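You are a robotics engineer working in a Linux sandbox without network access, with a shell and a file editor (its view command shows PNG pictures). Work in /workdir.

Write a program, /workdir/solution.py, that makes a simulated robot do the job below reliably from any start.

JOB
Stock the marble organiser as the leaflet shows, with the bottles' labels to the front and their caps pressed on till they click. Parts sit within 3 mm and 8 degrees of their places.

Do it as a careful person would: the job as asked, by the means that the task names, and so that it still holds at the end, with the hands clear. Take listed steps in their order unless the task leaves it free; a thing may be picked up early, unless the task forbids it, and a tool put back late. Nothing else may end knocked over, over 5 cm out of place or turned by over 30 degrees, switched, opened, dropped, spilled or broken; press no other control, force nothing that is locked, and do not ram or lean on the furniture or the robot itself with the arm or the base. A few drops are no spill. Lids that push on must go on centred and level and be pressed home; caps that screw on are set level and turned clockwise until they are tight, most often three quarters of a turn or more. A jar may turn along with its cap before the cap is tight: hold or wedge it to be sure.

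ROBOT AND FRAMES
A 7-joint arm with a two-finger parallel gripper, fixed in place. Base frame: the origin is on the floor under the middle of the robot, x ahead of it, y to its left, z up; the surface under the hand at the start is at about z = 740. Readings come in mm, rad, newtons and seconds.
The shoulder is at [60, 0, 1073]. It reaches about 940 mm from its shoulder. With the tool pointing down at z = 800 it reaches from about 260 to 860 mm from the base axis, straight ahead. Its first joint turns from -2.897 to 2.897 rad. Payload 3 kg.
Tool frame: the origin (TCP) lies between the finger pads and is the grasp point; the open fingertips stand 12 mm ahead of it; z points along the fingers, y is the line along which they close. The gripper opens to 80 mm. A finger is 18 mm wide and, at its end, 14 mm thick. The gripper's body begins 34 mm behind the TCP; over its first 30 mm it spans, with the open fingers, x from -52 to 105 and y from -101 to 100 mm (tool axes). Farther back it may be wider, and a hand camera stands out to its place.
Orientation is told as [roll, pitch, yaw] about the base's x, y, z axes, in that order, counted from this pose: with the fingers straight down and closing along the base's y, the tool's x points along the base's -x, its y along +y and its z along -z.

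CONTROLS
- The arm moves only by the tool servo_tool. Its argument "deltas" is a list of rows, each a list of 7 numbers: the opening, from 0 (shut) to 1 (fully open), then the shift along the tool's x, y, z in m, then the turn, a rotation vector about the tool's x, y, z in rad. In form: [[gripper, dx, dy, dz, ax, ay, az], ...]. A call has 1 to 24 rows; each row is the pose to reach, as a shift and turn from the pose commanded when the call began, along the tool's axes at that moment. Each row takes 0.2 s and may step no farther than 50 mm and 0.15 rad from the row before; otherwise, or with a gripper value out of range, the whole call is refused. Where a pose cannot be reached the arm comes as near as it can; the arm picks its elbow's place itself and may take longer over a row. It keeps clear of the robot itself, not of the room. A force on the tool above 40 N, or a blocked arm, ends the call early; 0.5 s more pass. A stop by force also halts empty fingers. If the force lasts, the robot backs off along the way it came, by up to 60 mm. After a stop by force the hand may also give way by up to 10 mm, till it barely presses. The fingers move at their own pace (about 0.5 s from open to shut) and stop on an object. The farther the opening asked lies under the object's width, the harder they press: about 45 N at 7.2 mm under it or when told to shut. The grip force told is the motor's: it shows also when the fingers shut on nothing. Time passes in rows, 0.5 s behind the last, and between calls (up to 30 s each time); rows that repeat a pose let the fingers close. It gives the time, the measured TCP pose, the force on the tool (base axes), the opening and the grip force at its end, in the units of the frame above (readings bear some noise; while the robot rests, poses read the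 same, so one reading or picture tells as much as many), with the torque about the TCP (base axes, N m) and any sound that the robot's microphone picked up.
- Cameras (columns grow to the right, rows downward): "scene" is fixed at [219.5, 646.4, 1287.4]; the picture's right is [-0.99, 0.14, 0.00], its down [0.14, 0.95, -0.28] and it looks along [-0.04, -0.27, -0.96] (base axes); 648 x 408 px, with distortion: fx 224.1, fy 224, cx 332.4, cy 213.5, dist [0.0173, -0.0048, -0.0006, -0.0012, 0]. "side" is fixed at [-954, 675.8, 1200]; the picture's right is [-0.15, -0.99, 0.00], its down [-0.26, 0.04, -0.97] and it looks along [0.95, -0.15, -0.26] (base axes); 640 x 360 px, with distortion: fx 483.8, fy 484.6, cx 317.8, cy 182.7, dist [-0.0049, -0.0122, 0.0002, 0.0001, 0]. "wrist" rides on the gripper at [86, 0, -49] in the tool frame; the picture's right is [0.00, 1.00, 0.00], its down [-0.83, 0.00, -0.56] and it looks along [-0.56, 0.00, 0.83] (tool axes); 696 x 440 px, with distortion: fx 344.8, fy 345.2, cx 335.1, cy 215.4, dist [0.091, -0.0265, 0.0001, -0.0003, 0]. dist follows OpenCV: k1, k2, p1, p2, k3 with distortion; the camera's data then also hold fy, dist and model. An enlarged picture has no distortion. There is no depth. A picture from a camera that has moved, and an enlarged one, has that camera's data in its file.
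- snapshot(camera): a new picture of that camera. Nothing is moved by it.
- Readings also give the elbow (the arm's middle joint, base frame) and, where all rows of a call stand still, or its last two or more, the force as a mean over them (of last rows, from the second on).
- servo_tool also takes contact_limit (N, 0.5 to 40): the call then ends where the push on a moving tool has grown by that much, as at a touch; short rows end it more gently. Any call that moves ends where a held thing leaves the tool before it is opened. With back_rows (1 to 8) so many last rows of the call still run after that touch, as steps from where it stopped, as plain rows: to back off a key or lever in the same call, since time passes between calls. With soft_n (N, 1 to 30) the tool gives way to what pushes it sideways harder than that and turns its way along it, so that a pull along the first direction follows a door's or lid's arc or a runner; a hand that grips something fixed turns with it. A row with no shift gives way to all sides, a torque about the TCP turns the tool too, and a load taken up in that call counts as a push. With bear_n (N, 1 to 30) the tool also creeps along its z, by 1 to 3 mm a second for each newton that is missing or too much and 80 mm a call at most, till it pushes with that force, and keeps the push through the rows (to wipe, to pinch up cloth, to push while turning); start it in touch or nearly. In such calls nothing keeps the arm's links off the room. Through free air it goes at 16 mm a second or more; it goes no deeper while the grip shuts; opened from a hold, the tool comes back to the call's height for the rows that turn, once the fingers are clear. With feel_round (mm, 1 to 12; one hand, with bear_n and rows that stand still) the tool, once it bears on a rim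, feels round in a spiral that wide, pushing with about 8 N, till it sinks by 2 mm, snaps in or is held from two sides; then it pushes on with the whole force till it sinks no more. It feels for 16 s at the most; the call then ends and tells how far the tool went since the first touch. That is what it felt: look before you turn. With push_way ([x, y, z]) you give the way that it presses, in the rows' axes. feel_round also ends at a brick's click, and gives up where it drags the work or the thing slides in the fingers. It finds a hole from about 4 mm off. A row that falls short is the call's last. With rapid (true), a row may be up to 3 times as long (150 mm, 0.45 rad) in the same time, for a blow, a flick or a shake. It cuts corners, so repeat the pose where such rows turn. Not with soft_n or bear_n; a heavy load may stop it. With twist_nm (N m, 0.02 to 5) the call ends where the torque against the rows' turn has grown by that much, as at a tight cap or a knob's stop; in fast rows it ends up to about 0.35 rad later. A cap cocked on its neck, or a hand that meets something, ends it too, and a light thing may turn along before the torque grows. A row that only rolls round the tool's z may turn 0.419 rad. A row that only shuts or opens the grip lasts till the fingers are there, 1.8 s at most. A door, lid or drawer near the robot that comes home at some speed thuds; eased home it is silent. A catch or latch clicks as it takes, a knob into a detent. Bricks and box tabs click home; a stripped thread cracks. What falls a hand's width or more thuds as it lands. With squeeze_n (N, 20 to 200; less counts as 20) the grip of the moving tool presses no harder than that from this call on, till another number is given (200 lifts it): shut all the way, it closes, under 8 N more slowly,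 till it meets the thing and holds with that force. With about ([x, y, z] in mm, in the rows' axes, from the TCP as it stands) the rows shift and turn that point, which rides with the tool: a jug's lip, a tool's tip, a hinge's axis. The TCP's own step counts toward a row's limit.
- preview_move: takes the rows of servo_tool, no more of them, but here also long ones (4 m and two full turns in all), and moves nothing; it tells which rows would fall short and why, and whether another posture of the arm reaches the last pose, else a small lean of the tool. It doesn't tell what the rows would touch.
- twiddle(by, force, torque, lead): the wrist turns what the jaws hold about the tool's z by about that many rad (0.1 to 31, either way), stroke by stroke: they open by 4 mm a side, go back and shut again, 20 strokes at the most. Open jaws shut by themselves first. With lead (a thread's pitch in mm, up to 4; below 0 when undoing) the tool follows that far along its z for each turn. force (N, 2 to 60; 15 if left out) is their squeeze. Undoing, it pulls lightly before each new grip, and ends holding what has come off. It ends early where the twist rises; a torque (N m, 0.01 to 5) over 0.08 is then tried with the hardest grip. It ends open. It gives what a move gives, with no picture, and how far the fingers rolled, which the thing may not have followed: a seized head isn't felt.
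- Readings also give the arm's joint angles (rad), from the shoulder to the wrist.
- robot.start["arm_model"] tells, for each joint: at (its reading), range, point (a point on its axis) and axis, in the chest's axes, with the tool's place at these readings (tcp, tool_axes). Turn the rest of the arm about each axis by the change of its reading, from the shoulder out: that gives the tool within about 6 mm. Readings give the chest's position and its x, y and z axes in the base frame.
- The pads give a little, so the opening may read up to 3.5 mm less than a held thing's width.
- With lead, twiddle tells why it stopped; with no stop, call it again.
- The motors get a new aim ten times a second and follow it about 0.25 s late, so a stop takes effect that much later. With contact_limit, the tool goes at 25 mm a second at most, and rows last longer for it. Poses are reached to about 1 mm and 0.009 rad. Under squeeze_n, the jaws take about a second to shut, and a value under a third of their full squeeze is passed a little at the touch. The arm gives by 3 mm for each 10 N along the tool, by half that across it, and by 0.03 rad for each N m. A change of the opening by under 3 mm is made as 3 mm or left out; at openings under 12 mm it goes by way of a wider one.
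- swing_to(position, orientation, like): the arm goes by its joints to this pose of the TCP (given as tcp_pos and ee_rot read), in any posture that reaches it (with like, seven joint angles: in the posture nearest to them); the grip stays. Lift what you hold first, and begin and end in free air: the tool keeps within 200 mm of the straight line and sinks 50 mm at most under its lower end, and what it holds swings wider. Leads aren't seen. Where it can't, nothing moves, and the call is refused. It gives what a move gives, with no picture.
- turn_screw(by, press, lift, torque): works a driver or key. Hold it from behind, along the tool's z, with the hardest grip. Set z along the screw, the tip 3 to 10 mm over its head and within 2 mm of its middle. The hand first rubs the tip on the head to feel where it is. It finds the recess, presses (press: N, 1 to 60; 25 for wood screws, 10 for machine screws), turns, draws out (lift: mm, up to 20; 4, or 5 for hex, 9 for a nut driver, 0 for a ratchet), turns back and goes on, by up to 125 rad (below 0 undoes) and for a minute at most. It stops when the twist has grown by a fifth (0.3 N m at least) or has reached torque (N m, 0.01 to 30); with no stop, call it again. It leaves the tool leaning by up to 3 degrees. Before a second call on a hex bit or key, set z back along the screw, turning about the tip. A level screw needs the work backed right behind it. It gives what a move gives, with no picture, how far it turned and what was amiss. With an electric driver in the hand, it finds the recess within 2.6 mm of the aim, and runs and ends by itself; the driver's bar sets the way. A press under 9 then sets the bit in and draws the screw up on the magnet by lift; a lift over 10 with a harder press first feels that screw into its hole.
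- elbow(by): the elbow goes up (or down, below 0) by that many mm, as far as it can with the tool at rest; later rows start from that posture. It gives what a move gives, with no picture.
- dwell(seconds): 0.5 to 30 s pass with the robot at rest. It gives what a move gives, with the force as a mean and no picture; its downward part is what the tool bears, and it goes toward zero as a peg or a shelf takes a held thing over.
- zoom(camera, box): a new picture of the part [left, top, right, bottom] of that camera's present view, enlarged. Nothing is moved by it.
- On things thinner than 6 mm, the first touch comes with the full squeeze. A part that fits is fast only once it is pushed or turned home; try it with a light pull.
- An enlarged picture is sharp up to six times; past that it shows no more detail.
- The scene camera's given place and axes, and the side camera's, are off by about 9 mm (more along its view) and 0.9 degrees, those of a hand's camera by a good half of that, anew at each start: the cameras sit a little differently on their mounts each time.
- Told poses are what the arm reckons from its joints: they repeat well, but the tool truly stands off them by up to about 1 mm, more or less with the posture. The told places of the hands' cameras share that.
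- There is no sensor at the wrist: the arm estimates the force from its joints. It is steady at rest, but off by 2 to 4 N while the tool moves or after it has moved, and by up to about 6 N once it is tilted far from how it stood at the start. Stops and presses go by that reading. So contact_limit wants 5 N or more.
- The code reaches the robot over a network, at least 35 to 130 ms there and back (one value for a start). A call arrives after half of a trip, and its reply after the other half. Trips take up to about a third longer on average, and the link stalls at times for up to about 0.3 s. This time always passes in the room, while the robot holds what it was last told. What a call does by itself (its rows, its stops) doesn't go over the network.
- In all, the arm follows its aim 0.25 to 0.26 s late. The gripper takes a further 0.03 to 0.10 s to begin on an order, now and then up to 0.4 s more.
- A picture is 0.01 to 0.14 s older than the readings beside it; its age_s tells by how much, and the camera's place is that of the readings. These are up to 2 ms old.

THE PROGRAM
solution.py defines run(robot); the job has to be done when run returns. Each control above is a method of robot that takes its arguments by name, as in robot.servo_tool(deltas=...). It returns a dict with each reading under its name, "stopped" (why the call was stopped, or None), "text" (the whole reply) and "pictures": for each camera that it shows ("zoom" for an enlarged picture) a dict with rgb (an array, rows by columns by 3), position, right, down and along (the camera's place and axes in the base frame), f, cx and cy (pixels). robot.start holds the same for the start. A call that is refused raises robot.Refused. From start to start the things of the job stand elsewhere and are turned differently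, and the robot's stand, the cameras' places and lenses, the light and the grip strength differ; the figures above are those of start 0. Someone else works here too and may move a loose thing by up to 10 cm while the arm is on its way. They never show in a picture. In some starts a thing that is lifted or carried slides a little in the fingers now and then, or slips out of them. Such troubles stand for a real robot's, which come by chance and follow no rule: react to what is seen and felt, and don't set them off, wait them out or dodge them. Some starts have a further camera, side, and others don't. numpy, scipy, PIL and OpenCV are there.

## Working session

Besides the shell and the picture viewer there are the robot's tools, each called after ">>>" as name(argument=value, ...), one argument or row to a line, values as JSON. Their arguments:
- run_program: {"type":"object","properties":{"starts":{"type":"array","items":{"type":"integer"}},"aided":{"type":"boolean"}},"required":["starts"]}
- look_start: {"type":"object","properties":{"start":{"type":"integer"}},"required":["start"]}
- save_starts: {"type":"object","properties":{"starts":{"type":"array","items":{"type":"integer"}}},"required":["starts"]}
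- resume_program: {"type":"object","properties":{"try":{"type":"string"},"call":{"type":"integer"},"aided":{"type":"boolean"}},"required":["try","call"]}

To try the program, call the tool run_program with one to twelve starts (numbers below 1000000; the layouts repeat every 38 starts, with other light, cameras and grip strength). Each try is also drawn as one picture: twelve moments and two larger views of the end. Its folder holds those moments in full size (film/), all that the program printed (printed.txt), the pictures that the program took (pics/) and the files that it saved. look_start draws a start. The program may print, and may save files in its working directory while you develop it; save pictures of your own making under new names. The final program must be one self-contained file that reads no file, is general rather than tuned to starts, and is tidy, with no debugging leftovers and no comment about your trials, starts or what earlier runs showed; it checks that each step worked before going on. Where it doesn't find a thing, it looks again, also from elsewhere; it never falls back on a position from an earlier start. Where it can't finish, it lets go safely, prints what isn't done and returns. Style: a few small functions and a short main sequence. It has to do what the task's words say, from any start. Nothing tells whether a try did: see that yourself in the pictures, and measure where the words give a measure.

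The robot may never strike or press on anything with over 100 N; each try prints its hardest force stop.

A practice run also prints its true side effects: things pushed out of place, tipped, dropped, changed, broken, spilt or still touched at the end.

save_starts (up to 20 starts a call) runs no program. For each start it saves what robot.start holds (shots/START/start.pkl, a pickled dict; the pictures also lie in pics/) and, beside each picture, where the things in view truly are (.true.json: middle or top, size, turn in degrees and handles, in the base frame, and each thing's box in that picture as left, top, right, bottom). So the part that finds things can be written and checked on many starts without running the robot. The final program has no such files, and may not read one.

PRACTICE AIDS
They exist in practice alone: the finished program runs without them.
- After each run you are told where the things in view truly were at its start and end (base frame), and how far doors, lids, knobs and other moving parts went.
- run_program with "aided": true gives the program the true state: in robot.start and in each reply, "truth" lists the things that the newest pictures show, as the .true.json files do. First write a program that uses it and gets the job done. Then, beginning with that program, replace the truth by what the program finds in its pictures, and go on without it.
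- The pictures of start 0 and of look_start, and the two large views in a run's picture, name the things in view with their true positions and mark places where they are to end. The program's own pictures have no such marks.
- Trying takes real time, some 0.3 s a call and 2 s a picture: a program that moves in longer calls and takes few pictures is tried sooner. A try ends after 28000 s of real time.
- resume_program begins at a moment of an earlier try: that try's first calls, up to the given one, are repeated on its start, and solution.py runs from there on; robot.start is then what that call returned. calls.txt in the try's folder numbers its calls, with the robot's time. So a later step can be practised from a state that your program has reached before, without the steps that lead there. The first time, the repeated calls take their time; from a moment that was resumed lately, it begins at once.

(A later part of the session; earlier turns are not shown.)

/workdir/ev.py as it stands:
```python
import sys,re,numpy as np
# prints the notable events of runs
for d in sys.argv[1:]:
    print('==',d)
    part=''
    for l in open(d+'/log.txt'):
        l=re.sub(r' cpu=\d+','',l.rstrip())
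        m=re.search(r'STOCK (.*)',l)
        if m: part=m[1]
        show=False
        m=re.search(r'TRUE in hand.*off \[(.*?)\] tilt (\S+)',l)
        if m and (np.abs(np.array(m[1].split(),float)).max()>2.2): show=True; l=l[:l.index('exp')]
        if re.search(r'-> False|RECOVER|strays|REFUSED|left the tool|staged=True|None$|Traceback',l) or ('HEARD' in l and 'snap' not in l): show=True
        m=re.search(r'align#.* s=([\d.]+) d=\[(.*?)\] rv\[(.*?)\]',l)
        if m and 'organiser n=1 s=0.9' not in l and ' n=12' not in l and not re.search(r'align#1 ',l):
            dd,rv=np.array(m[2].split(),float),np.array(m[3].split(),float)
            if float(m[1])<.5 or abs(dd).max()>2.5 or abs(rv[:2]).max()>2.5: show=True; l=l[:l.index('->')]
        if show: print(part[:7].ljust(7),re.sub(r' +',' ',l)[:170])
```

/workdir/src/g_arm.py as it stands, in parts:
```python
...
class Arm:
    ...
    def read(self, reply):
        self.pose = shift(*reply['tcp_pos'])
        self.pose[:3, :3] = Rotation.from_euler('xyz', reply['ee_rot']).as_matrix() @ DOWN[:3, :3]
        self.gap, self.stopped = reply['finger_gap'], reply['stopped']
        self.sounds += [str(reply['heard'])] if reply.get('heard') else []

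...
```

>>> run_program(
  starts=[0,7,8,9,10,11,12,13,14,15,16,17],
  aided=true,
)

```text
start 0: the program ran to its end; ended at 798 s after 501 calls; force stops 0; side effects: none; picture: runs/017_start0/film.png
truly, at the start (base frame, mm): small shampoo bottle middle [126.0, 600.0, 774.0], turned 4.0 degrees; small conditioner bottle middle [279.0, 635.0, 774.0], turned 46.0 degrees; small bath gel bottle middle [-3.0, 734.0, 774.0], turned -69.0 degrees; small lotion bottle middle [188.0, 574.0, 774.0], turned 47.0 degrees; dental kit carton middle [322.0, 770.0, 757.0], turned 124.0 degrees; comb carton middle [155.0, 757.0, 760.0], turned 173.0 degrees; shower cap carton middle [589.0, 159.0, 766.0], turned 153.0 degrees; sewing kit carton middle [472.0, 97.0, 762.0], turned -146.0 degrees; smoked glass middle [688.0, 339.0, 779.0], turned 2.0 degrees; smoked glass middle [468.0, 232.0, 779.0], turned 44.0 degrees; cotton pad jar middle [393.0, 120.0, 762.0], turned 134.0 degrees; bamboo lid middle [760.0, 253.0, 752.0], turned -92.0 degrees; bath salts jar middle [650.0, 22.0, 767.0], turned 122.0 degrees; cork stopper middle [564.0, 447.0, 750.0], turned -139.0 degrees; welcome card middle [633.0, 103.0, 772.0], turned 45.0 degrees; black bottle cap middle [-8.0, 625.0, 748.0], turned -57.0 degrees
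truly, at the end (base frame, mm): small shampoo bottle middle [291.0, 560.0, 780.0], turned -44.0 degrees; small conditioner bottle middle [326.0, 527.0, 780.0], turned -46.0 degrees; small bath gel bottle middle [359.0, 492.0, 780.0], turned -44.0 degrees; small lotion bottle middle [393.0, 459.0, 780.0], turned -46.0 degrees; dental kit carton middle [297.0, 476.0, 763.0], turned 135.0 degrees; comb carton middle [268.0, 445.0, 766.0], turned -45.0 degrees; shower cap carton middle [203.0, 447.0, 772.0], turned -45.0 degrees; sewing kit carton middle [263.0, 386.0, 768.0], turned -45.0 degrees; smoked glass middle [479.0, 364.0, 785.0], turned -43.0 degrees; smoked glass middle [430.0, 412.0, 785.0], turned 104.0 degrees; cotton pad jar middle [339.0, 332.0, 768.0], turned 164.0 degrees; bamboo lid middle [339.0, 333.0, 795.0], turned -62.0 degrees; bath salts jar middle [389.0, 276.0, 773.0], turned 122.0 degrees; cork stopper middle [390.0, 276.0, 802.0], turned -169.0 degrees; welcome card middle [411.0, 344.0, 774.0], turned -45.0 degrees; black bottle cap middle [359.0, 492.0, 812.0], turned -71.0 degrees
bath gel bottle: stopped while lifting (stopped in row 4: the held thing left the tool; the commanded pose is now the measured one)
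The organiser is stocked.
calls 501 sim 798.4 cpu 58

start 7: the program ran to its end; ended at 806 s after 524 calls; force stops 0; side effects: none; picture: runs/017_start7/film.png
truly, at the start (base frame, mm): small shampoo bottle middle [366.0, -94.0, 774.0], turned -125.0 degrees; small conditioner bottle middle [557.0, -186.0, 774.0], turned 162.0 degrees; small bath gel bottle middle [612.0, 15.0, 774.0], turned 175.0 degrees; small lotion bottle middle [575.0, -129.0, 774.0], turned -53.0 degrees; dental kit carton middle [788.0, -283.0, 757.0], turned 56.0 degrees; comb carton middle [665.0, -202.0, 760.0], turned -161.0 degrees; shower cap carton middle [18.0, -436.0, 766.0], turned -90.0 degrees; sewing kit carton middle [12.0, -761.0, 762.0], turned -120.0 degrees; smoked glass middle [135.0, -742.0, 779.0], turned 49.0 degrees; smoked glass middle [187.0, -558.0, 779.0], turned 21.0 degrees; cotton pad jar middle [62.0, -532.0, 762.0], turned -143.0 degrees; bamboo lid middle [-51.0, -660.0, 752.0], turned -126.0 degrees; bath salts jar middle [280.0, -821.0, 767.0], turned 91.0 degrees; cork stopper middle [343.0, -574.0, 750.0], turned 95.0 degrees; welcome card middle [32.0, -633.0, 772.0], turned -45.0 degrees; black bottle cap middle [478.0, 44.0, 748.0], turned -139.0 degrees
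truly, at the end (base frame, mm): small shampoo bottle middle [489.0, -291.0, 780.0], turned -134.0 degrees; small conditioner bottle middle [455.0, -325.0, 780.0], turned -134.0 degrees; small bath gel bottle middle [422.0, -359.0, 780.0], turned -134.0 degrees; small lotion bottle middle [388.0, -392.0, 780.0], turned -134.0 degrees; dental kit carton middle [405.0, -297.0, 763.0], turned -135.0 degrees; comb carton middle [374.0, -268.0, 766.0], turned -135.0 degrees; shower cap carton middle [376.0, -204.0, 772.0], turned 45.0 degrees; sewing kit carton middle [316.0, -263.0, 768.0], turned -135.0 degrees; smoked glass middle [341.0, -430.0, 785.0], turned 49.0 degrees; smoked glass middle [293.0, -480.0, 785.0], turned -9.0 degrees; cotton pad jar middle [262.0, -338.0, 768.0], turned -127.0 degrees; bamboo lid middle [261.0, -338.0, 795.0], turned -81.0 degrees; bath salts jar middle [204.0, -389.0, 773.0], turned 166.0 degrees; cork stopper middle [205.0, -390.0, 802.0], turned -86.0 degrees; welcome card middle [272.0, -412.0, 774.0], turned -135.0 degrees; black bottle cap middle [422.0, -359.0, 812.0], turned 132.0 degrees
cotton pad jar: things have moved
The organiser is stocked.
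calls 524 sim 806.1 cpu 55

start 8: the program ran to its end; ended at 778 s after 489 calls; force stops 0; side effects: none; picture: runs/017_start8/film.png
truly, at the start (base frame, mm): small shampoo bottle middle [264.0, 686.0, 774.0], turned 2.0 degrees; small conditioner bottle middle [239.0, 581.0, 774.0], turned -113.0 degrees; small bath gel bottle middle [206.0, 626.0, 774.0], turned -60.0 degrees; small lotion bottle middle [322.0, 656.0, 774.0], turned 15.0 degrees; dental kit carton middle [424.0, 664.0, 757.0], turned -40.0 degrees; comb carton middle [282.0, 846.0, 760.0], turned -121.0 degrees; shower cap carton middle [414.0, 263.0, 766.0], turned 55.0 degrees; sewing kit carton middle [775.0, 311.0, 762.0], turned -93.0 degrees; smoked glass middle [582.0, 531.0, 779.0], turned -38.0 degrees; smoked glass middle [636.0, 319.0, 779.0], turned -166.0 degrees; cotton pad jar middle [581.0, 198.0, 762.0], turned 159.0 degrees; bamboo lid middle [617.0, 109.0, 752.0], turned 109.0 degrees; bath salts jar middle [914.0, 241.0, 767.0], turned 6.0 degrees; cork stopper middle [686.0, 429.0, 750.0], turned 103.0 degrees; welcome card middle [739.0, 138.0, 772.0], turned 45.0 degrees; black bottle cap middle [151.0, 714.0, 748.0], turned -15.0 degrees
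truly, at the end (base frame, mm): small shampoo bottle middle [398.0, 595.0, 780.0], turned -45.0 degrees; small conditioner bottle middle [431.0, 562.0, 780.0], turned -42.0 degrees; small bath gel bottle middle [466.0, 528.0, 780.0], turned -43.0 degrees; small lotion bottle middle [500.0, 494.0, 780.0], turned -41.0 degrees; dental kit carton middle [403.0, 512.0, 763.0], turned 135.0 degrees; comb carton middle [374.0, 481.0, 766.0], turned -45.0 degrees; shower cap carton middle [309.0, 482.0, 772.0], turned 135.0 degrees; sewing kit carton middle [370.0, 422.0, 768.0], turned -45.0 degrees; smoked glass middle [585.0, 398.0, 785.0], turned -98.0 degrees; smoked glass middle [536.0, 447.0, 785.0], turned -105.0 degrees; cotton pad jar middle [445.0, 367.0, 768.0], turned -171.0 degrees; bamboo lid middle [445.0, 368.0, 795.0], turned 139.0 degrees; bath salts jar middle [495.0, 312.0, 773.0], turned 85.0 degrees; cork stopper middle [495.0, 312.0, 802.0], turned 75.0 degrees; welcome card middle [518.0, 379.0, 774.0], turned -45.0 degrees; black bottle cap middle [500.0, 494.0, 812.0], turned -14.0 degrees
The organiser is stocked.
calls 489 sim 777.8 cpu 53

start 9: the program ran to its end; ended at 865 s after 553 calls; force stops 0; side effects: none; picture: runs/017_start9/film.png
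truly, at the start (base frame, mm): small shampoo bottle middle [458.0, -167.0, 774.0], turned -86.0 degrees; small conditioner bottle middle [388.0, -195.0, 774.0], turned 150.0 degrees; small bath gel bottle middle [571.0, -213.0, 774.0], turned -138.0 degrees; small lotion bottle middle [467.0, -272.0, 774.0], turned -141.0 degrees; dental kit carton middle [318.0, -126.0, 757.0], turned -132.0 degrees; comb carton middle [709.0, -304.0, 760.0], turned -54.0 degrees; shower cap carton middle [188.0, -238.0, 766.0], turned 91.0 degrees; sewing kit carton middle [86.0, -674.0, 762.0], turned -127.0 degrees; smoked glass middle [-16.0, -820.0, 779.0], turned 163.0 degrees; smoked glass middle [-129.0, -705.0, 779.0], turned -63.0 degrees; cotton pad jar middle [285.0, -650.0, 762.0], turned 59.0 degrees; bamboo lid middle [34.0, -573.0, 752.0], turned 151.0 degrees; bath salts jar middle [173.0, -623.0, 767.0], turned 78.0 degrees; cork stopper middle [315.0, -745.0, 750.0], turned 152.0 degrees; welcome card middle [-39.0, -704.0, 772.0], turned -45.0 degrees; black bottle cap middle [567.0, -62.0, 748.0], turned -123.0 degrees
truly, at the end (base frame, mm): small shampoo bottle middle [419.0, -362.0, 780.0], turned -135.0 degrees; small conditioner bottle middle [385.0, -397.0, 780.0], turned -135.0 degrees; small bath gel bottle middle [351.0, -429.0, 780.0], turned -136.0 degrees; small lotion bottle middle [316.0, -465.0, 780.0], turned -134.0 degrees; dental kit carton middle [334.0, -368.0, 763.0], turned 45.0 degrees; comb carton middle [304.0, -339.0, 766.0], turned -135.0 degrees; shower cap carton middle [306.0, -274.0, 772.0], turned 45.0 degrees; sewing kit carton middle [246.0, -333.0, 768.0], turned -135.0 degrees; smoked glass middle [272.0, -500.0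, 785.0], turned 151.0 degrees; smoked glass middle [222.0, -550.0, 785.0], turned -48.0 degrees; cotton pad jar middle [191.0, -409.0, 768.0], turned -1.0 degrees; bamboo lid middle [191.0, -409.0, 795.0], turned 166.0 degrees; bath salts jar middle [134.0, -459.0, 773.0], turned 153.0 degrees; cork stopper middle [134.0, -460.0, 802.0], turned 92.0 degrees; welcome card middle [202.0, -483.0, 774.0], turned -135.0 degrees; black bottle cap middle [351.0, -429.0, 812.0], turned 146.0 degrees
glass: things have moved
The organiser is stocked.
calls 553 sim 864.8 cpu 61

start 10: the program ran to its end; ended at 718 s after 479 calls; force stops 0; side effects: none; picture: runs/017_start10/film.png
truly, at the start (base frame, mm): small shampoo bottle middle [416.0, 236.0, 774.0], turned -59.0 degrees; small conditioner bottle middle [434.0, 121.0, 774.0], turned -112.0 degrees; small bath gel bottle middle [459.0, 316.0, 774.0], turned -133.0 degrees; small lotion bottle middle [472.0, 202.0, 774.0], turned -46.0 degrees; dental kit carton middle [538.0, 264.0, 757.0], turned -88.0 degrees; comb carton middle [637.0, 121.0, 760.0], turned -84.0 degrees; shower cap carton middle [540.0, -592.0, 766.0], turned -110.0 degrees; sewing kit carton middle [379.0, -582.0, 762.0], turned -104.0 degrees; smoked glass middle [639.0, -233.0, 779.0], turned 12.0 degrees; smoked glass middle [780.0, -296.0, 779.0], turned -16.0 degrees; cotton pad jar middle [688.0, -392.0, 762.0], turned 93.0 degrees; bamboo lid middle [540.0, -352.0, 752.0], turned 125.0 degrees; bath salts jar middle [418.0, -389.0, 767.0], turned 103.0 degrees; cork stopper middle [326.0, -490.0, 750.0], turned -150.0 degrees; welcome card middle [470.0, -525.0, 772.0], turned 0.0 degrees; black bottle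 cap middle [393.0, 339.0, 748.0], turned -79.0 degrees
truly, at the end (base frame, mm): small shampoo bottle middle [553.0, 40.0, 780.0], turned -90.0 degrees; small conditioner bottle middle [552.0, -9.0, 780.0], turned -87.0 degrees; small bath gel bottle middle [553.0, -56.0, 780.0], turned -88.0 degrees; small lotion bottle middle [553.0, -103.0, 780.0], turned -91.0 degrees; dental kit carton middle [497.0, -25.0, 763.0], turned 90.0 degrees; comb carton middle [454.0, -24.0, 766.0], turned 90.0 degrees; shower cap carton middle [409.0, 23.0, 772.0], turned 90.0 degrees; sewing kit carton middle [410.0, -62.0, 768.0], turned -90.0 degrees; smoked glass middle [546.0, -162.0, 785.0], turned -33.0 degrees; smoked glass middle [546.0, -233.0, 785.0], turned -1.0 degrees; cotton pad jar middle [425.0, -155.0, 768.0], turned 93.0 degrees; bamboo lid middle [426.0, -155.0, 795.0], turned 140.0 degrees; bath salts jar middle [420.0, -231.0, 773.0], turned 87.0 degrees; cork stopper middle [421.0, -231.0, 802.0], turned -120.0 degrees; welcome card middle [484.0, -198.0, 774.0], turned -90.0 degrees; black bottle cap middle [553.0, -56.0, 812.0], turned -166.0 degrees
The organiser is stocked.
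calls 479 sim 717.7 cpu 55

start 11: the program ran to its end; ended at 0 s after 1 calls; force stops 0; side effects: none; picture: runs/017_start11/film.png
truly, at the start (base frame, mm): small shampoo bottle middle [361.0, 569.0, 774.0], turned -50.0 degrees; small conditioner bottle middle [398.0, 512.0, 774.0], turned -137.0 degrees; small bath gel bottle middle [497.0, 622.0, 774.0], turned -85.0 degrees; small lotion bottle middle [425.0, 698.0, 774.0], turned -33.0 degrees; dental kit carton middle [608.0, 439.0, 757.0], turned 95.0 degrees; comb carton middle [603.0, 692.0, 760.0], turned -52.0 degrees; shower cap carton middle [584.0, 171.0, 766.0], turned 158.0 degrees; sewing kit carton middle [524.0, -71.0, 762.0], turned 24.0 degrees; smoked glass middle [501.0, 40.0, 779.0], turned 108.0 degrees; smoked glass middle [590.0, 251.0, 779.0], turned 158.0 degrees; cotton pad jar middle [273.0, 118.0, 762.0], turned 41.0 degrees; bamboo lid middle [302.0, -48.0, 752.0], turned 67.0 degrees; bath salts jar middle [724.0, -63.0, 767.0], turned -161.0 degrees; cork stopper middle [656.0, -85.0, 750.0], turned -173.0 degrees; welcome card middle [420.0, -125.0, 772.0], turned 0.0 degrees; black bottle cap middle [438.0, 770.0, 748.0], turned -117.0 degrees
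truly, at the end (base frame, mm): small shampoo bottle middle [361.0, 569.0, 774.0], turned -50.0 degrees; small conditioner bottle middle [398.0, 512.0, 774.0], turned -137.0 degrees; small bath gel bottle middle [497.0, 622.0, 774.0], turned -85.0 degrees; small lotion bottle middle [425.0, 698.0, 774.0], turned -33.0 degrees; dental kit carton middle [608.0, 439.0, 757.0], turned 95.0 degrees; comb carton middle [603.0, 692.0, 760.0], turned -52.0 degrees; shower cap carton middle [584.0, 171.0, 766.0], turned 158.0 degrees; sewing kit carton middle [524.0, -71.0, 762.0], turned 24.0 degrees; smoked glass middle [501.0, 40.0, 779.0], turned 108.0 degrees; smoked glass middle [590.0, 251.0, 779.0], turned 158.0 degrees; cotton pad jar middle [273.0, 118.0, 762.0], turned 41.0 degrees; bamboo lid middle [302.0, -48.0, 752.0], turned 67.0 degrees; bath salts jar middle [724.0, -63.0, 767.0], turned -161.0 degrees; cork stopper middle [656.0, -85.0, 750.0], turned -173.0 degrees; welcome card middle [420.0, -125.0, 772.0], turned 0.0 degrees; black bottle cap middle [438.0, 770.0, 748.0], turned -117.0 degrees
Traceback (most recent call last):
  File "solution.py", line 1154, in run
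    try: _run(_Robot(robot))
         ~~~~^^^^^^^^^^^^^^^
  File "solution.py", line 1069, in run
    find_organiser(bench)
    ~~~~~~~~~~~~~~^^^^^^^
  File "solution.py", line 823, in find_organiser
    arm.line(raised(arm.aim, max(0, 1045 - arm.aim[2, 3])))
    ~~~~~~~~^^^^^^^^^^^^^^^^^^^^^^^^^^^^^^^^^^^^^^^^^^^^^^^
  File "solution.py", line 744, in line
    self.servo(np.outer(np.arange(1, count + 1) / count, way), **limits)
    ~~~~~~~~~~^^^^^^^^^^^^^^^^^^^^^^^^^^^^^^^^^^^^^^^^^^^^^^^^^^^^^^^^^^
  File "solution.py", line 733, in servo
    self.read(self.robot.servo_tool(
              ~~~~~~~~~~~~~~~~~~~~~^
  File "solution.py", line 1094, in call
    try: rep = getattr(s.r, name)(**k)
               ~~~~~~~~~~~~~~~~~~^^^^^
Refused: 1.00125 is not a number from 0 to 1

calls 1 sim 0.0 cpu 0

start 12: the program ran to its end; ended at 0 s after 1 calls; force stops 0; side effects: none; picture: runs/017_start12/film.png
truly, at the start (base frame, mm): small shampoo bottle middle [285.0, 568.0, 774.0], turned -34.0 degrees; small conditioner bottle middle [244.0, 497.0, 774.0], turned -116.0 degrees; small bath gel bottle middle [152.0, 615.0, 774.0], turned -48.0 degrees; small lotion bottle middle [249.0, 614.0, 774.0], turned 22.0 degrees; dental kit carton middle [50.0, 630.0, 757.0], turned -118.0 degrees; comb carton middle [201.0, 727.0, 760.0], turned -111.0 degrees; shower cap carton middle [329.0, 243.0, 766.0], turned -48.0 degrees; sewing kit carton middle [714.0, 211.0, 762.0], turned -129.0 degrees; smoked glass middle [718.0, 87.0, 779.0], turned -3.0 degrees; smoked glass middle [579.0, 112.0, 779.0], turned 151.0 degrees; cotton pad jar middle [596.0, 449.0, 762.0], turned 67.0 degrees; bamboo lid middle [806.0, 133.0, 752.0], turned -88.0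 degrees; bath salts jar middle [706.0, 319.0, 767.0], turned 64.0 degrees; cork stopper middle [615.0, -10.0, 750.0], turned -59.0 degrees; welcome card middle [774.0, 32.0, 772.0], turned 45.0 degrees; black bottle cap middle [88.0, 509.0, 748.0], turned -22.0 degrees
truly, at the end (base frame, mm): small shampoo bottle middle [285.0, 568.0, 774.0], turned -34.0 degrees; small conditioner bottle middle [244.0, 497.0, 774.0], turned -116.0 degrees; small bath gel bottle middle [152.0, 615.0, 774.0], turned -48.0 degrees; small lotion bottle middle [249.0, 614.0, 774.0], turned 22.0 degrees; dental kit carton middle [50.0, 630.0, 757.0], turned -118.0 degrees; comb carton middle [201.0, 727.0, 760.0], turned -111.0 degrees; shower cap carton middle [329.0, 243.0, 766.0], turned -48.0 degrees; sewing kit carton middle [714.0, 211.0, 762.0], turned -129.0 degrees; smoked glass middle [718.0, 87.0, 779.0], turned -3.0 degrees; smoked glass middle [579.0, 112.0, 779.0], turned 151.0 degrees; cotton pad jar middle [596.0, 449.0, 762.0], turned 67.0 degrees; bamboo lid middle [806.0, 133.0, 752.0], turned -88.0 degrees; bath salts jar middle [706.0, 319.0, 767.0], turned 64.0 degrees; cork stopper middle [615.0, -10.0, 750.0], turned -59.0 degrees; welcome card middle [774.0, 32.0, 772.0], turned 45.0 degrees; black bottle cap middle [88.0, 509.0, 748.0], turned -22.0 degrees
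Traceback (most recent call last):
  File "solution.py", line 1154, in run
    try: _run(_Robot(robot))
         ~~~~^^^^^^^^^^^^^^^
  File "solution.py", line 1069, in run
    find_organiser(bench)
    ~~~~~~~~~~~~~~^^^^^^^
  File "solution.py", line 823, in find_organiser
    arm.line(raised(arm.aim, max(0, 1045 - arm.aim[2, 3])))
    ~~~~~~~~^^^^^^^^^^^^^^^^^^^^^^^^^^^^^^^^^^^^^^^^^^^^^^^
  File "solution.py", line 744, in line
    self.servo(np.outer(np.arange(1, count + 1) / count, way), **limits)
    ~~~~~~~~~~^^^^^^^^^^^^^^^^^^^^^^^^^^^^^^^^^^^^^^^^^^^^^^^^^^^^^^^^^^
  File "solution.py", line 733, in servo
    self.read(self.robot.servo_tool(
              ~~~~~~~~~~~~~~~~~~~~~^
  File "solution.py", line 1094, in call
    try: rep = getattr(s.r, name)(**k)
               ~~~~~~~~~~~~~~~~~~^^^^^
Refused: 1.00125 is not a number from 0 to 1

calls 1 sim 0.0 cpu 0

start 13: the program ran to its end; ended at 429 s after 290 calls; force stops 0; side effects: hk glass1 is still touched; picture: runs/017_start13/film.png
truly, at the start (base frame, mm): small shampoo bottle middle [311.0, 575.0, 774.0], turned 0.0 degrees; small conditioner bottle middle [334.0, 521.0, 774.0], turned -128.0 degrees; small bath gel bottle middle [206.0, 579.0, 774.0], turned 100.0 degrees; small lotion bottle middle [308.0, 466.0, 774.0], turned 9.0 degrees; dental kit carton middle [74.0, 627.0, 757.0], turned 110.0 degrees; comb carton middle [442.0, 642.0, 760.0], turned 55.0 degrees; shower cap carton middle [679.0, 359.0, 766.0], turned -113.0 degrees; sewing kit carton middle [444.0, 177.0, 762.0], turned 134.0 degrees; smoked glass middle [860.0, 246.0, 779.0], turned -44.0 degrees; smoked glass middle [942.0, 160.0, 779.0], turned -116.0 degrees; cotton pad jar middle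 [553.0, 491.0, 762.0], turned 44.0 degrees; bamboo lid middle [661.0, 142.0, 752.0], turned -134.0 degrees; bath salts jar middle [835.0, 152.0, 767.0], turned -59.0 degrees; cork stopper middle [865.0, 84.0, 750.0], turned -126.0 degrees; welcome card middle [810.0, -4.0, 772.0], turned 45.0 degrees; black bottle cap middle [232.0, 535.0, 748.0], turned -72.0 degrees
truly, at the end (base frame, mm): small shampoo bottle middle [467.0, 454.0, 780.0], turned -45.0 degrees; small conditioner bottle middle [502.0, 420.0, 780.0], turned -44.0 degrees; small bath gel bottle middle [536.0, 387.0, 780.0], turned -45.0 degrees; small lotion bottle middle [570.0, 353.0, 780.0], turned -45.0 degrees; dental kit carton middle [74.0, 627.0, 757.0], turned 110.0 degrees; comb carton middle [442.0, 642.0, 760.0], turned 55.0 degrees; shower cap carton middle [679.0, 359.0, 766.0], turned -113.0 degrees; sewing kit carton middle [444.0, 177.0, 762.0], turned 134.0 degrees; smoked glass middle [606.0, 307.0, 785.0], turned -74.0 degrees; smoked glass middle [675.0, 10.0, 829.0], turned -116.0 degrees; cotton pad jar middle [553.0, 491.0, 762.0], turned 44.0 degrees; bamboo lid middle [661.0, 142.0, 752.0], turned -134.0 degrees; bath salts jar middle [835.0, 152.0, 767.0], turned -59.0 degrees; cork stopper middle [865.0, 84.0, 750.0], turned -126.0 degrees; welcome card middle [810.0, -4.0, 772.0], turned 45.0 degrees; black bottle cap middle [536.0, 387.0, 812.0], turned -103.0 degrees
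glass: it found no way there; nothing moved
ation.from_matrix((target @ DOWN)[:3, :3]).as_euler('xyz').tolist()))
        ^^^^^^^^^^^^^^^^^^^^^^^^^^^^^^^^^^^^^^^^^^^^^^^^^^^^^^^^^^^^^^^^^^^^^^^^^^^^^^^^^^^
  File "solution.py", line 1094, in call
    try: rep = getattr(s.r, name)(**k)
               ~~~~~~~~~~~~~~~~~~^^^^^
           ~~~~~~~~~~~~^^
Refused: it found no way there; nothing moved

During handling of the above exception, another exception occurred:

Traceback (most recent call last):
  File "solution.py", line 1154, in run
    try: _run(_Robot(robot))
         ~~~~^^^^^^^^^^^^^^^
  File "solution.py", line 1073, in run
    stock(bench, part)
    ~~~~~^^^^^^^^^^^^^
  File "solution.py", line 1137, in g
    try: r = f(*a, **k)
             ~^^^^^^^^^
  File "solution.py", line 1050, in stock
    recover(bench, part)
    ~~~~~~~^^^^^^^^^^^^^
  File "solution.py", line 1137, in g
    try: r = f(*a, **k)
             ~^^^^^^^^^
  File "solution.py", line 1059, in recover
    set_down(bench, part, Plan(None, 0, None, standing(*spot, yaw_of(part.pose)), True))
    ~~~~~~~~^^^^^^^^^^^^^^^^^^^^^^^^^^^^^^^^^^^^^^^^^^^^^^^^^^^^^^^^^^^^^^^^^^^^^^^^^^^^
  File "solution.py", line 1137, in g
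    try: r = f(*a, **k)
             ~^^^^^^^^^
  File "solution.py", line 988, in set_down
    raise Mishap('it does not go in')
<run_path>.Mishap: it does not go in

calls 290 sim 429.2 cpu 36

start 14: the program ran to its end; ended at 752 s after 484 calls; force stops 0; side effects: none; picture: runs/017_start14/film.png
truly, at the start (base frame, mm): small shampoo bottle middle [387.0, -224.0, 774.0], turned -111.0 degrees; small conditioner bottle middle [478.0, -318.0, 774.0], turned 111.0 degrees; small bath gel bottle middle [530.0, -78.0, 774.0], turned -141.0 degrees; small lotion bottle middle [470.0, -151.0, 774.0], turned -41.0 degrees; dental kit carton middle [685.0, -135.0, 757.0], turned 124.0 degrees; comb carton middle [598.0, -241.0, 760.0], turned 76.0 degrees; shower cap carton middle [-23.0, -550.0, 766.0], turned -43.0 degrees; sewing kit carton middle [92.0, -781.0, 762.0], turned -148.0 degrees; smoked glass middle [363.0, -810.0, 779.0], turned 116.0 degrees; smoked glass middle [64.0, -714.0, 779.0], turned -112.0 degrees; cotton pad jar middle [-129.0, -726.0, 762.0], turned 54.0 degrees; bamboo lid middle [-149.0, -617.0, 752.0], turned -12.0 degrees; bath salts jar middle [202.0, -692.0, 767.0], turned 127.0 degrees; cork stopper middle [49.0, -403.0, 750.0], turned 162.0 degrees; welcome card middle [-39.0, -704.0, 772.0], turned -45.0 degrees; black bottle cap middle [588.0, -65.0, 748.0], turned -159.0 degrees
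truly, at the end (base frame, mm): small shampoo bottle middle [418.0, -362.0, 780.0], turned -127.0 degrees; small conditioner bottle middle [384.0, -396.0, 780.0], turned -135.0 degrees; small bath gel bottle middle [351.0, -430.0, 780.0], turned -135.0 degrees; small lotion bottle middle [316.0, -463.0, 780.0], turned -136.0 degrees; dental kit carton middle [334.0, -368.0, 763.0], turned 45.0 degrees; comb carton middle [304.0, -338.0, 766.0], turned 45.0 degrees; shower cap carton middle [305.0, -274.0, 772.0], turned -135.0 degrees; sewing kit carton middle [246.0, -333.0, 768.0], turned -135.0 degrees; smoked glass middle [222.0, -549.0, 785.0], turned -169.0 degrees; smoked glass middle [272.0, -500.0, 785.0], turned -112.0 degrees; cotton pad jar middle [191.0, -409.0, 768.0], turned 84.0 degrees; bamboo lid middle [192.0, -409.0, 795.0], turned 18.0 degrees; bath salts jar middle [134.0, -460.0, 773.0], turned -158.0 degrees; cork stopper middle [134.0, -461.0, 802.0], turned 162.0 degrees; welcome card middle [203.0, -482.0, 774.0], turned -135.0 degrees; black bottle cap middle [418.0, -362.0, 812.0], turned 126.0 degrees
The organiser is stocked.
calls 484 sim 752.2 cpu 51

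start 15: the program ran to its end; ended at 807 s after 509 calls; force stops 0; side effects: none; picture: runs/017_start15/film.png
truly, at the start (base frame, mm): small shampoo bottle middle [509.0, 314.0, 774.0], turned -54.0 degrees; small conditioner bottle middle [508.0, 261.0, 774.0], turned -14.0 degrees; small bath gel bottle middle [552.0, 430.0, 774.0], turned 9.0 degrees; small lotion bottle middle [611.0, 384.0, 774.0], turned -61.0 degrees; dental kit carton middle [850.0, 373.0, 757.0], turned 93.0 degrees; comb carton middle [649.0, 262.0, 760.0], turned -25.0 degrees; shower cap carton middle [611.0, -486.0, 766.0], turned -166.0 degrees; sewing kit carton middle [490.0, -405.0, 762.0], turned -63.0 degrees; smoked glass middle [855.0, -260.0, 779.0], turned 77.0 degrees; smoked glass middle [752.0, -235.0, 779.0], turned -55.0 degrees; cotton pad jar middle [423.0, -7.0, 762.0], turned -20.0 degrees; bamboo lid middle [438.0, -246.0, 752.0], turned 2.0 degrees; bath salts jar middle [584.0, -314.0, 767.0], turned 50.0 degrees; cork stopper middle [621.0, -224.0, 750.0], turned 135.0 degrees; welcome card middle [570.0, -425.0, 772.0], turned 0.0 degrees; black bottle cap middle [416.0, 397.0, 748.0], turned -110.0 degrees
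truly, at the end (base frame, mm): small shampoo bottle middle [652.0, 140.0, 780.0], turned -90.0 degrees; small conditioner bottle middle [652.0, 93.0, 780.0], turned -91.0 degrees; small bath gel bottle middle [652.0, 45.0, 780.0], turned -92.0 degrees; small lotion bottle middle [653.0, -4.0, 780.0], turned -89.0 degrees; dental kit carton middle [597.0, 75.0, 763.0], turned -90.0 degrees; comb carton middle [554.0, 76.0, 766.0], turned 90.0 degrees; shower cap carton middle [510.0, 123.0, 772.0], turned -90.0 degrees; sewing kit carton middle [510.0, 37.0, 768.0], turned 90.0 degrees; smoked glass middle [646.0, -131.0, 785.0], turned 107.0 degrees; smoked glass middle [646.0, -62.0, 785.0], turned 5.0 degrees; cotton pad jar middle [524.0, -55.0, 768.0], turned -20.0 degrees; bamboo lid middle [524.0, -55.0, 795.0], turned 32.0 degrees; bath salts jar middle [520.0, -131.0, 773.0], turned 125.0 degrees; cork stopper middle [521.0, -131.0, 802.0], turned 15.0 degrees; welcome card middle [583.0, -98.0, 774.0], turned -90.0 degrees; black bottle cap middle [652.0, 93.0, 812.0], turned -96.0 degrees
The organiser is stocked.
calls 509 sim 806.9 cpu 55

start 16: the program ran to its end; ended at 0 s after 1 calls; force stops 0; side effects: none; picture: runs/017_start16/film.png
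truly, at the start (base frame, mm): small shampoo bottle middle [166.0, 483.0, 774.0], turned 12.0 degrees; small conditioner bottle middle [266.0, 455.0, 774.0], turned -68.0 degrees; small bath gel bottle middle [127.0, 636.0, 774.0], turned -77.0 degrees; small lotion bottle middle [160.0, 556.0, 774.0], turned -4.0 degrees; dental kit carton middle [329.0, 579.0, 757.0], turned -108.0 degrees; comb carton middle [283.0, 728.0, 760.0], turned -130.0 degrees; shower cap carton middle [376.0, 135.0, 766.0], turned -136.0 degrees; sewing kit carton middle [715.0, 122.0, 762.0], turned -154.0 degrees; smoked glass middle [658.0, 197.0, 779.0], turned -120.0 degrees; smoked glass middle [599.0, 14.0, 779.0], turned 55.0 degrees; cotton pad jar middle [454.0, 79.0, 762.0], turned -122.0 degrees; bamboo lid middle [574.0, -66.0, 752.0], turned -141.0 degrees; bath salts jar middle [807.0, 60.0, 767.0], turned -70.0 degrees; cork stopper middle [696.0, 277.0, 750.0], turned -75.0 degrees; welcome card middle [739.0, -4.0, 772.0], turned 45.0 degrees; black bottle cap middle [217.0, 522.0, 748.0], turned -56.0 degrees
truly, at the end (base frame, mm): small shampoo bottle middle [166.0, 483.0, 774.0], turned 12.0 degrees; small conditioner bottle middle [266.0, 455.0, 774.0], turned -68.0 degrees; small bath gel bottle middle [127.0, 636.0, 774.0], turned -77.0 degrees; small lotion bottle middle [160.0, 556.0, 774.0], turned -4.0 degrees; dental kit carton middle [329.0, 579.0, 757.0], turned -108.0 degrees; comb carton middle [283.0, 728.0, 760.0], turned -130.0 degrees; shower cap carton middle [376.0, 135.0, 766.0], turned -136.0 degrees; sewing kit carton middle [715.0, 122.0, 762.0], turned -154.0 degrees; smoked glass middle [658.0, 197.0, 779.0], turned -120.0 degrees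; smoked glass middle [599.0, 14.0, 779.0], turned 55.0 degrees; cotton pad jar middle [454.0, 79.0, 762.0], turned -122.0 degrees; bamboo lid middle [574.0, -66.0, 752.0], turned -141.0 degrees; bath salts jar middle [807.0, 60.0, 767.0], turned -70.0 degrees; cork stopper middle [696.0, 277.0, 750.0], turned -75.0 degrees; welcome card middle [739.0, -4.0, 772.0], turned 45.0 degrees; black bottle cap middle [217.0, 522.0, 748.0], turned -56.0 degrees
Traceback (most recent call last):
  File "solution.py", line 1154, in run
    try: _run(_Robot(robot))
         ~~~~^^^^^^^^^^^^^^^
  File "solution.py", line 1069, in run
    find_organiser(bench)
    ~~~~~~~~~~~~~~^^^^^^^
  File "solution.py", line 823, in find_organiser
    arm.line(raised(arm.aim, max(0, 1045 - arm.aim[2, 3])))
    ~~~~~~~~^^^^^^^^^^^^^^^^^^^^^^^^^^^^^^^^^^^^^^^^^^^^^^^
  File "solution.py", line 744, in line
    self.servo(np.outer(np.arange(1, count + 1) / count, way), **limits)
    ~~~~~~~~~~^^^^^^^^^^^^^^^^^^^^^^^^^^^^^^^^^^^^^^^^^^^^^^^^^^^^^^^^^^
  File "solution.py", line 733, in servo
    self.read(self.robot.servo_tool(
              ~~~~~~~~~~~~~~~~~~~~~^
  File "solution.py", line 1094, in call
    try: rep = getattr(s.r, name)(**k)
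               ~~~~~~~~~~~~~~~~~~^^^^^
Refused: 1.00125 is not a number from 0 to 1

calls 1 sim 0.0 cpu 0

start 17: the program ran to its end; ended at 0 s after 1 calls; force stops 0; side effects: none; picture: runs/017_start17/film.png
truly, at the start (base frame, mm): small shampoo bottle middle [309.0, 625.0, 774.0], turned -134.0 degrees; small conditioner bottle middle [286.0, 513.0, 774.0], turned -145.0 degrees; small bath gel bottle middle [100.0, 654.0, 774.0], turned -36.0 degrees; small lotion bottle middle [204.0, 669.0, 774.0], turned 12.0 degrees; dental kit carton middle [215.0, 813.0, 757.0], turned -123.0 degrees; comb carton middle [453.0, 793.0, 760.0], turned 128.0 degrees; shower cap carton middle [697.0, 188.0, 766.0], turned 149.0 degrees; sewing kit carton middle [629.0, 75.0, 762.0], turned 47.0 degrees; smoked glass middle [653.0, 393.0, 779.0], turned -33.0 degrees; smoked glass middle [912.0, 209.0, 779.0], turned -131.0 degrees; cotton pad jar middle [827.0, 136.0, 762.0], turned -140.0 degrees; bamboo lid middle [568.0, 169.0, 752.0], turned 116.0 degrees; bath salts jar middle [762.0, -16.0, 767.0], turned 97.0 degrees; cork stopper middle [644.0, -5.0, 750.0], turned 44.0 degrees; welcome card middle [739.0, 67.0, 772.0], turned 45.0 degrees; black bottle cap middle [37.0, 610.0, 748.0], turned -75.0 degrees
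truly, at the end (base frame, mm): small shampoo bottle middle [309.0, 625.0, 774.0], turned -134.0 degrees; small conditioner bottle middle [286.0, 513.0, 774.0], turned -145.0 degrees; small bath gel bottle middle [100.0, 654.0, 774.0], turned -36.0 degrees; small lotion bottle middle [204.0, 669.0, 774.0], turned 12.0 degrees; dental kit carton middle [215.0, 813.0, 757.0], turned -123.0 degrees; comb carton middle [453.0, 793.0, 760.0], turned 128.0 degrees; shower cap carton middle [697.0, 188.0, 766.0], turned 149.0 degrees; sewing kit carton middle [629.0, 75.0, 762.0], turned 47.0 degrees; smoked glass middle [653.0, 393.0, 779.0], turned -33.0 degrees; smoked glass middle [912.0, 209.0, 779.0], turned -131.0 degrees; cotton pad jar middle [827.0, 136.0, 762.0], turned -140.0 degrees; bamboo lid middle [568.0, 169.0, 752.0], turned 116.0 degrees; bath salts jar middle [762.0, -16.0, 767.0], turned 97.0 degrees; cork stopper middle [644.0, -5.0, 750.0], turned 44.0 degrees; welcome card middle [739.0, 67.0, 772.0], turned 45.0 degrees; black bottle cap middle [37.0, 610.0, 748.0], turned -75.0 degrees
Traceback (most recent call last):
  File "solution.py", line 1154, in run
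    try: _run(_Robot(robot))
         ~~~~^^^^^^^^^^^^^^^
  File "solution.py", line 1069, in run
    find_organiser(bench)
    ~~~~~~~~~~~~~~^^^^^^^
  File "solution.py", line 823, in find_organiser
    arm.line(raised(arm.aim, max(0, 1045 - arm.aim[2, 3])))
    ~~~~~~~~^^^^^^^^^^^^^^^^^^^^^^^^^^^^^^^^^^^^^^^^^^^^^^^
  File "solution.py", line 744, in line
    self.servo(np.outer(np.arange(1, count + 1) / count, way), **limits)
    ~~~~~~~~~~^^^^^^^^^^^^^^^^^^^^^^^^^^^^^^^^^^^^^^^^^^^^^^^^^^^^^^^^^^
  File "solution.py", line 733, in servo
    self.read(self.robot.servo_tool(
              ~~~~~~~~~~~~~~~~~~~~~^
  File "solution.py", line 1094, in call
    try: rep = getattr(s.r, name)(**k)
               ~~~~~~~~~~~~~~~~~~^^^^^
Refused: 1.0025 is not a number from 0 to 1

calls 1 sim 0.0 cpu 0
```

```bash
cd /workdir; sed -i 's/        m=re.search(r.align#.\* s=/        if "TRUE in" in l: inhand=True\n&/' ev.py; python3 - <<'EOF'
s=open('/workdir/ev.py').read()
s=s.replace("if float(m[1])<.5 or abs(dd).max()>2.5 or abs(rv[:2]).max()>2.5: show","if not inhand and (float(m[1])<.5 or abs(dd).max()>2.5 or abs(rv[:2]).max()>2.5): show").replace("        if show: print","        if 'align#' in l or 'servo' in l: inhand=False\n        if show: print").replace("    part=''","    part=''; inhand=False")
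open('/workdir/ev.py','w').write(s)
EOF
python3 ev.py runs/017_start{0,7,8,9,10,13,14,15}
```

```text
== runs/017_start0
bath ge [87 t=161] servo 5 [ -3.5 733.6 825.8] [ 0.2 -0.2 79.7] F [-0.5 0.9 1.3] gap 15.8 0.0 STOP stopped in row 4: the held thing left the tool; the commanded pose is now the m
bath ge [87 t=161] RECOVER bath gel bottle
cap     [152 t=268] align#37 cap n=1 s=0.47 d=[ 3. -0.3 -1.9] rv[-0. 2.4 0. ] 
cap     [178 t=308] align#42 cap n=1 s=0.68 d=[-0.1 0. 0.4] rv[-0. -3.9 -0. ] 
cap     [230 t=389] align#52 cap n=1 s=0.61 d=[ 2.6 0.2 -1.7] rv[0. 2.6 0. ] 
cotton  [413 t=669] sink -> False
== runs/017_start7
cap     [132 t=217] align#34 cap n=1 s=0.56 d=[0.7 0.2 0.2] rv[-0. -3.9 0. ] 
cap     [158 t=256] align#39 cap n=1 s=0.57 d=[0.5 0.1 0.2] rv[-0. -2.9 -0. ] 
cap     [210 t=331] align#49 cap n=1 s=0.49 d=[0.1 0.2 0.3] rv[ 0. -3.7 0. ] 
dental  [282 t=435] sink -> False
dental  [295 t=453] align#68 dental kit n=2 s=0.34 d=[-0.6 -1. 0.7] rv[ 0.4 1. -0.4] 
dental  [295 t=453] align#69 dental kit n=2 s=0.67 d=[-3.4 0.9 3.4] rv[ 2.2 9.9 -3.1] 
dental  [295 t=453] in_place -> False
dental  [300 t=461] align#71 dental kit n=2 s=0.47 d=[ 0.2 -0.1 -1.1] rv[ 0. -0. 0.] 
dental  [302 t=462] TRUE in hand dental kit carton off [2.2 0.7 3.1] tilt 5 yaw -136.0 
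dental  [308 t=470] sink -> False
dental  [311 t=472] TRUE in hand dental kit carton off [3. 1. 1.7] tilt 6 yaw -136.0 
cotton  [415 t=644] align#97 cotton pad jar n=1 s=0.00 d=[2.3 3.1 0. ] rv[0. 0. 0.] 
cotton  [415 t=644] RECOVER cotton pad jar
cotton  [426 t=663] strays -> ['cotton pad jar']
cotton  [426 t=663] strays -> ['cotton pad jar']
cotton  [426 t=663] strays -> ['cotton pad jar']
cotton  [426 t=663] strays -> ['cotton pad jar']
== runs/017_start8
cap     [134 t=224] align#34 cap n=1 s=0.59 d=[0.8 0.2 0. ] rv[-0. -3.9 0. ] 
cap     [160 t=263] align#39 cap n=1 s=0.49 d=[ 0.2 0.5 -0. ] rv[ 0. -3.5 -0. ] 
cap     [215 t=346] sink -> False
cork    [468 t=734] sink -> False
== runs/017_start9
cap     [133 t=230] align#34 cap n=1 s=0.69 d=[ 0.3 -0.1 0.3] rv[-0. -3.6 0. ] 
cap     [159 t=269] align#39 cap n=1 s=0.51 d=[ 2.2 -0.1 -2.5] rv[0. 2.6 0. ] 
cap     [211 t=346] align#49 cap n=1 s=0.54 d=[ 0.6 -0.1 0.2] rv[-0. -3.7 0. ] 
glass   [229 t=374] align#52 glass n=1 s=0.00 d=[1.4 2.2 0. ] rv[0. 0. 0.] 
glass   [229 t=374] RECOVER glass
glass   [240 t=394] strays -> ['glass']
glass   [240 t=394] strays -> ['glass']
glass   [240 t=394] strays -> ['glass']
glass   [240 t=394] strays -> ['glass']
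dental  [291 t=469] TRUE in hand dental kit carton off [ 0.6 -2.5 0.2] tilt 0 yaw -132.0 
dental  [297 t=480] sink -> False
dental  [312 t=503] align#69 dental kit n=2 s=0.29 d=[ 0. -0.5 -0.5] rv[-0.3 -0.3 2.8] 
dental  [312 t=503] align#70 dental kit n=2 s=0.68 d=[ 2.7 -0.3 -1. ] rv[ 3.4 -4.2 0. ] 
dental  [312 t=503] in_place -> False
comb    [349 t=558] sink -> False
comb    [362 t=576] align#82 comb n=2 s=0.33 d=[-1.2 0.9 0.5] rv[-0.8 0.9 0.6] 
comb    [362 t=576] align#83 comb n=2 s=0.78 d=[-3. 0.6 -0.2] rv[-3.7 4.2 -0.1] 
comb    [362 t=576] in_place -> False
comb    [375 t=596] sink -> False
comb    [389 t=621] align#91 comb n=2 s=0.51 d=[-1.8 -0.2 1.2] rv[-3.4 1.6 -0.2] 
== runs/017_start10
cap     [135 t=222] align#34 cap n=1 s=0.68 d=[ 0.1 -0.1 -0.1] rv[ 0. -3.9 -0. ] 
cap     [161 t=258] align#39 cap n=1 s=0.69 d=[ 0.3 0.1 -0.7] rv[-0. 2.9 0. ] 
cap     [213 t=336] align#49 cap n=1 s=0.61 d=[-0.1 -0.4 0.7] rv[-0. -3.8 -0. ] 
== runs/017_start13
bath ge [94 t=162] sink -> False
cap     [139 t=221] align#36 cap n=1 s=0.58 d=[ 0.6 0.5 -0.1] rv[-0. -3.8 -0. ] 
cap     [165 t=260] align#41 cap n=1 s=0.46 d=[ 0.9 0.5 -0.2] rv[-0. -3.6 -0. ] 
cap     [168 t=264] sink -> False
cap     [171 t=266] align#43 cap n=1 s=0.49 d=[ 1.9 0.1 -1. ] rv[0. 2.4 0. ] 
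cap     [223 t=345] align#53 cap n=1 s=0.57 d=[ 1.9 0.4 -0.7] rv[ 0. -3.9 0. ] 
glass   [260 t=396] choose -> staged=True grasp [ 0. 0. 64.] rpy[ -0. 45. -135.] open 70 target [675.7 10.6 740. ] rv[ 0. 0. 135.]
glass   [270 t=409] REFUSED swing_to it found no way there; nothing moved
glass   [270 t=409] RECOVER glass
glass   [275 t=417] sink -> False
glass   [280 t=421] sink -> False
glass   [284 t=424] sink -> False
glass   [288 t=427] sink -> False
glass   [290 t=429] Traceback (most recent call last):
glass   Traceback (most recent call last):
== runs/017_start14
cap     [134 t=226] sink -> False
cap     [164 t=283] align#41 cap n=1 s=0.60 d=[ 2.5 0.2 -1.6] rv[0. 2.6 0. ] 
cap     [189 t=320] align#46 cap n=1 s=0.58 d=[ 1.5 0.1 -1.5] rv[ 0. 2.9 -0. ] 
cap     [215 t=360] align#51 cap n=1 s=0.51 d=[ 1.6 0.3 -0.8] rv[-0. 2.6 0. ] 
== runs/017_start15
cap     [133 t=227] align#34 cap n=1 s=0.65 d=[ 1.3 -0.1 -1.5] rv[0. 2.7 0. ] 
cap     [185 t=307] align#44 cap n=1 s=0.61 d=[ 0.7 -0.3 0.1] rv[ 0. -4.3 0. ] 
cap     [211 t=347] align#49 cap n=1 s=0.66 d=[-0. 0.1 0.3] rv[-0. -3.8 0. ] 
dental  [273 t=442] align#62 dental kit n=1 s=0.47 d=[ 1. -1.3 0. ] rv[0. 0. 0.] 
dental  [277 t=448] TRUE in hand dental kit carton off [-2.1 3.8 1.7] tilt 11 yaw 94.0 
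dental  [282 t=458] TRUE in hand dental kit carton off [-0.8 2.5 1.9] tilt 20 yaw -89.0 
dental  [285 t=462] sink -> False
dental  [288 t=465] TRUE in hand dental kit carton off [-1.6 2.5 2. ] tilt 18 yaw -89.0 
comb    [316 t=511] sink -> False
comb    [329 t=530] align#75 comb n=2 s=0.26 d=[-1. -0.1 0.5] rv[ 0.8 1.9 -1.5] 
comb    [329 t=530] align#76 comb n=2 s=0.59 d=[-3.7 -0.5 0.1] rv[ 3.3 4.6 -0.1] 
comb    [329 t=530] in_place -> False
```

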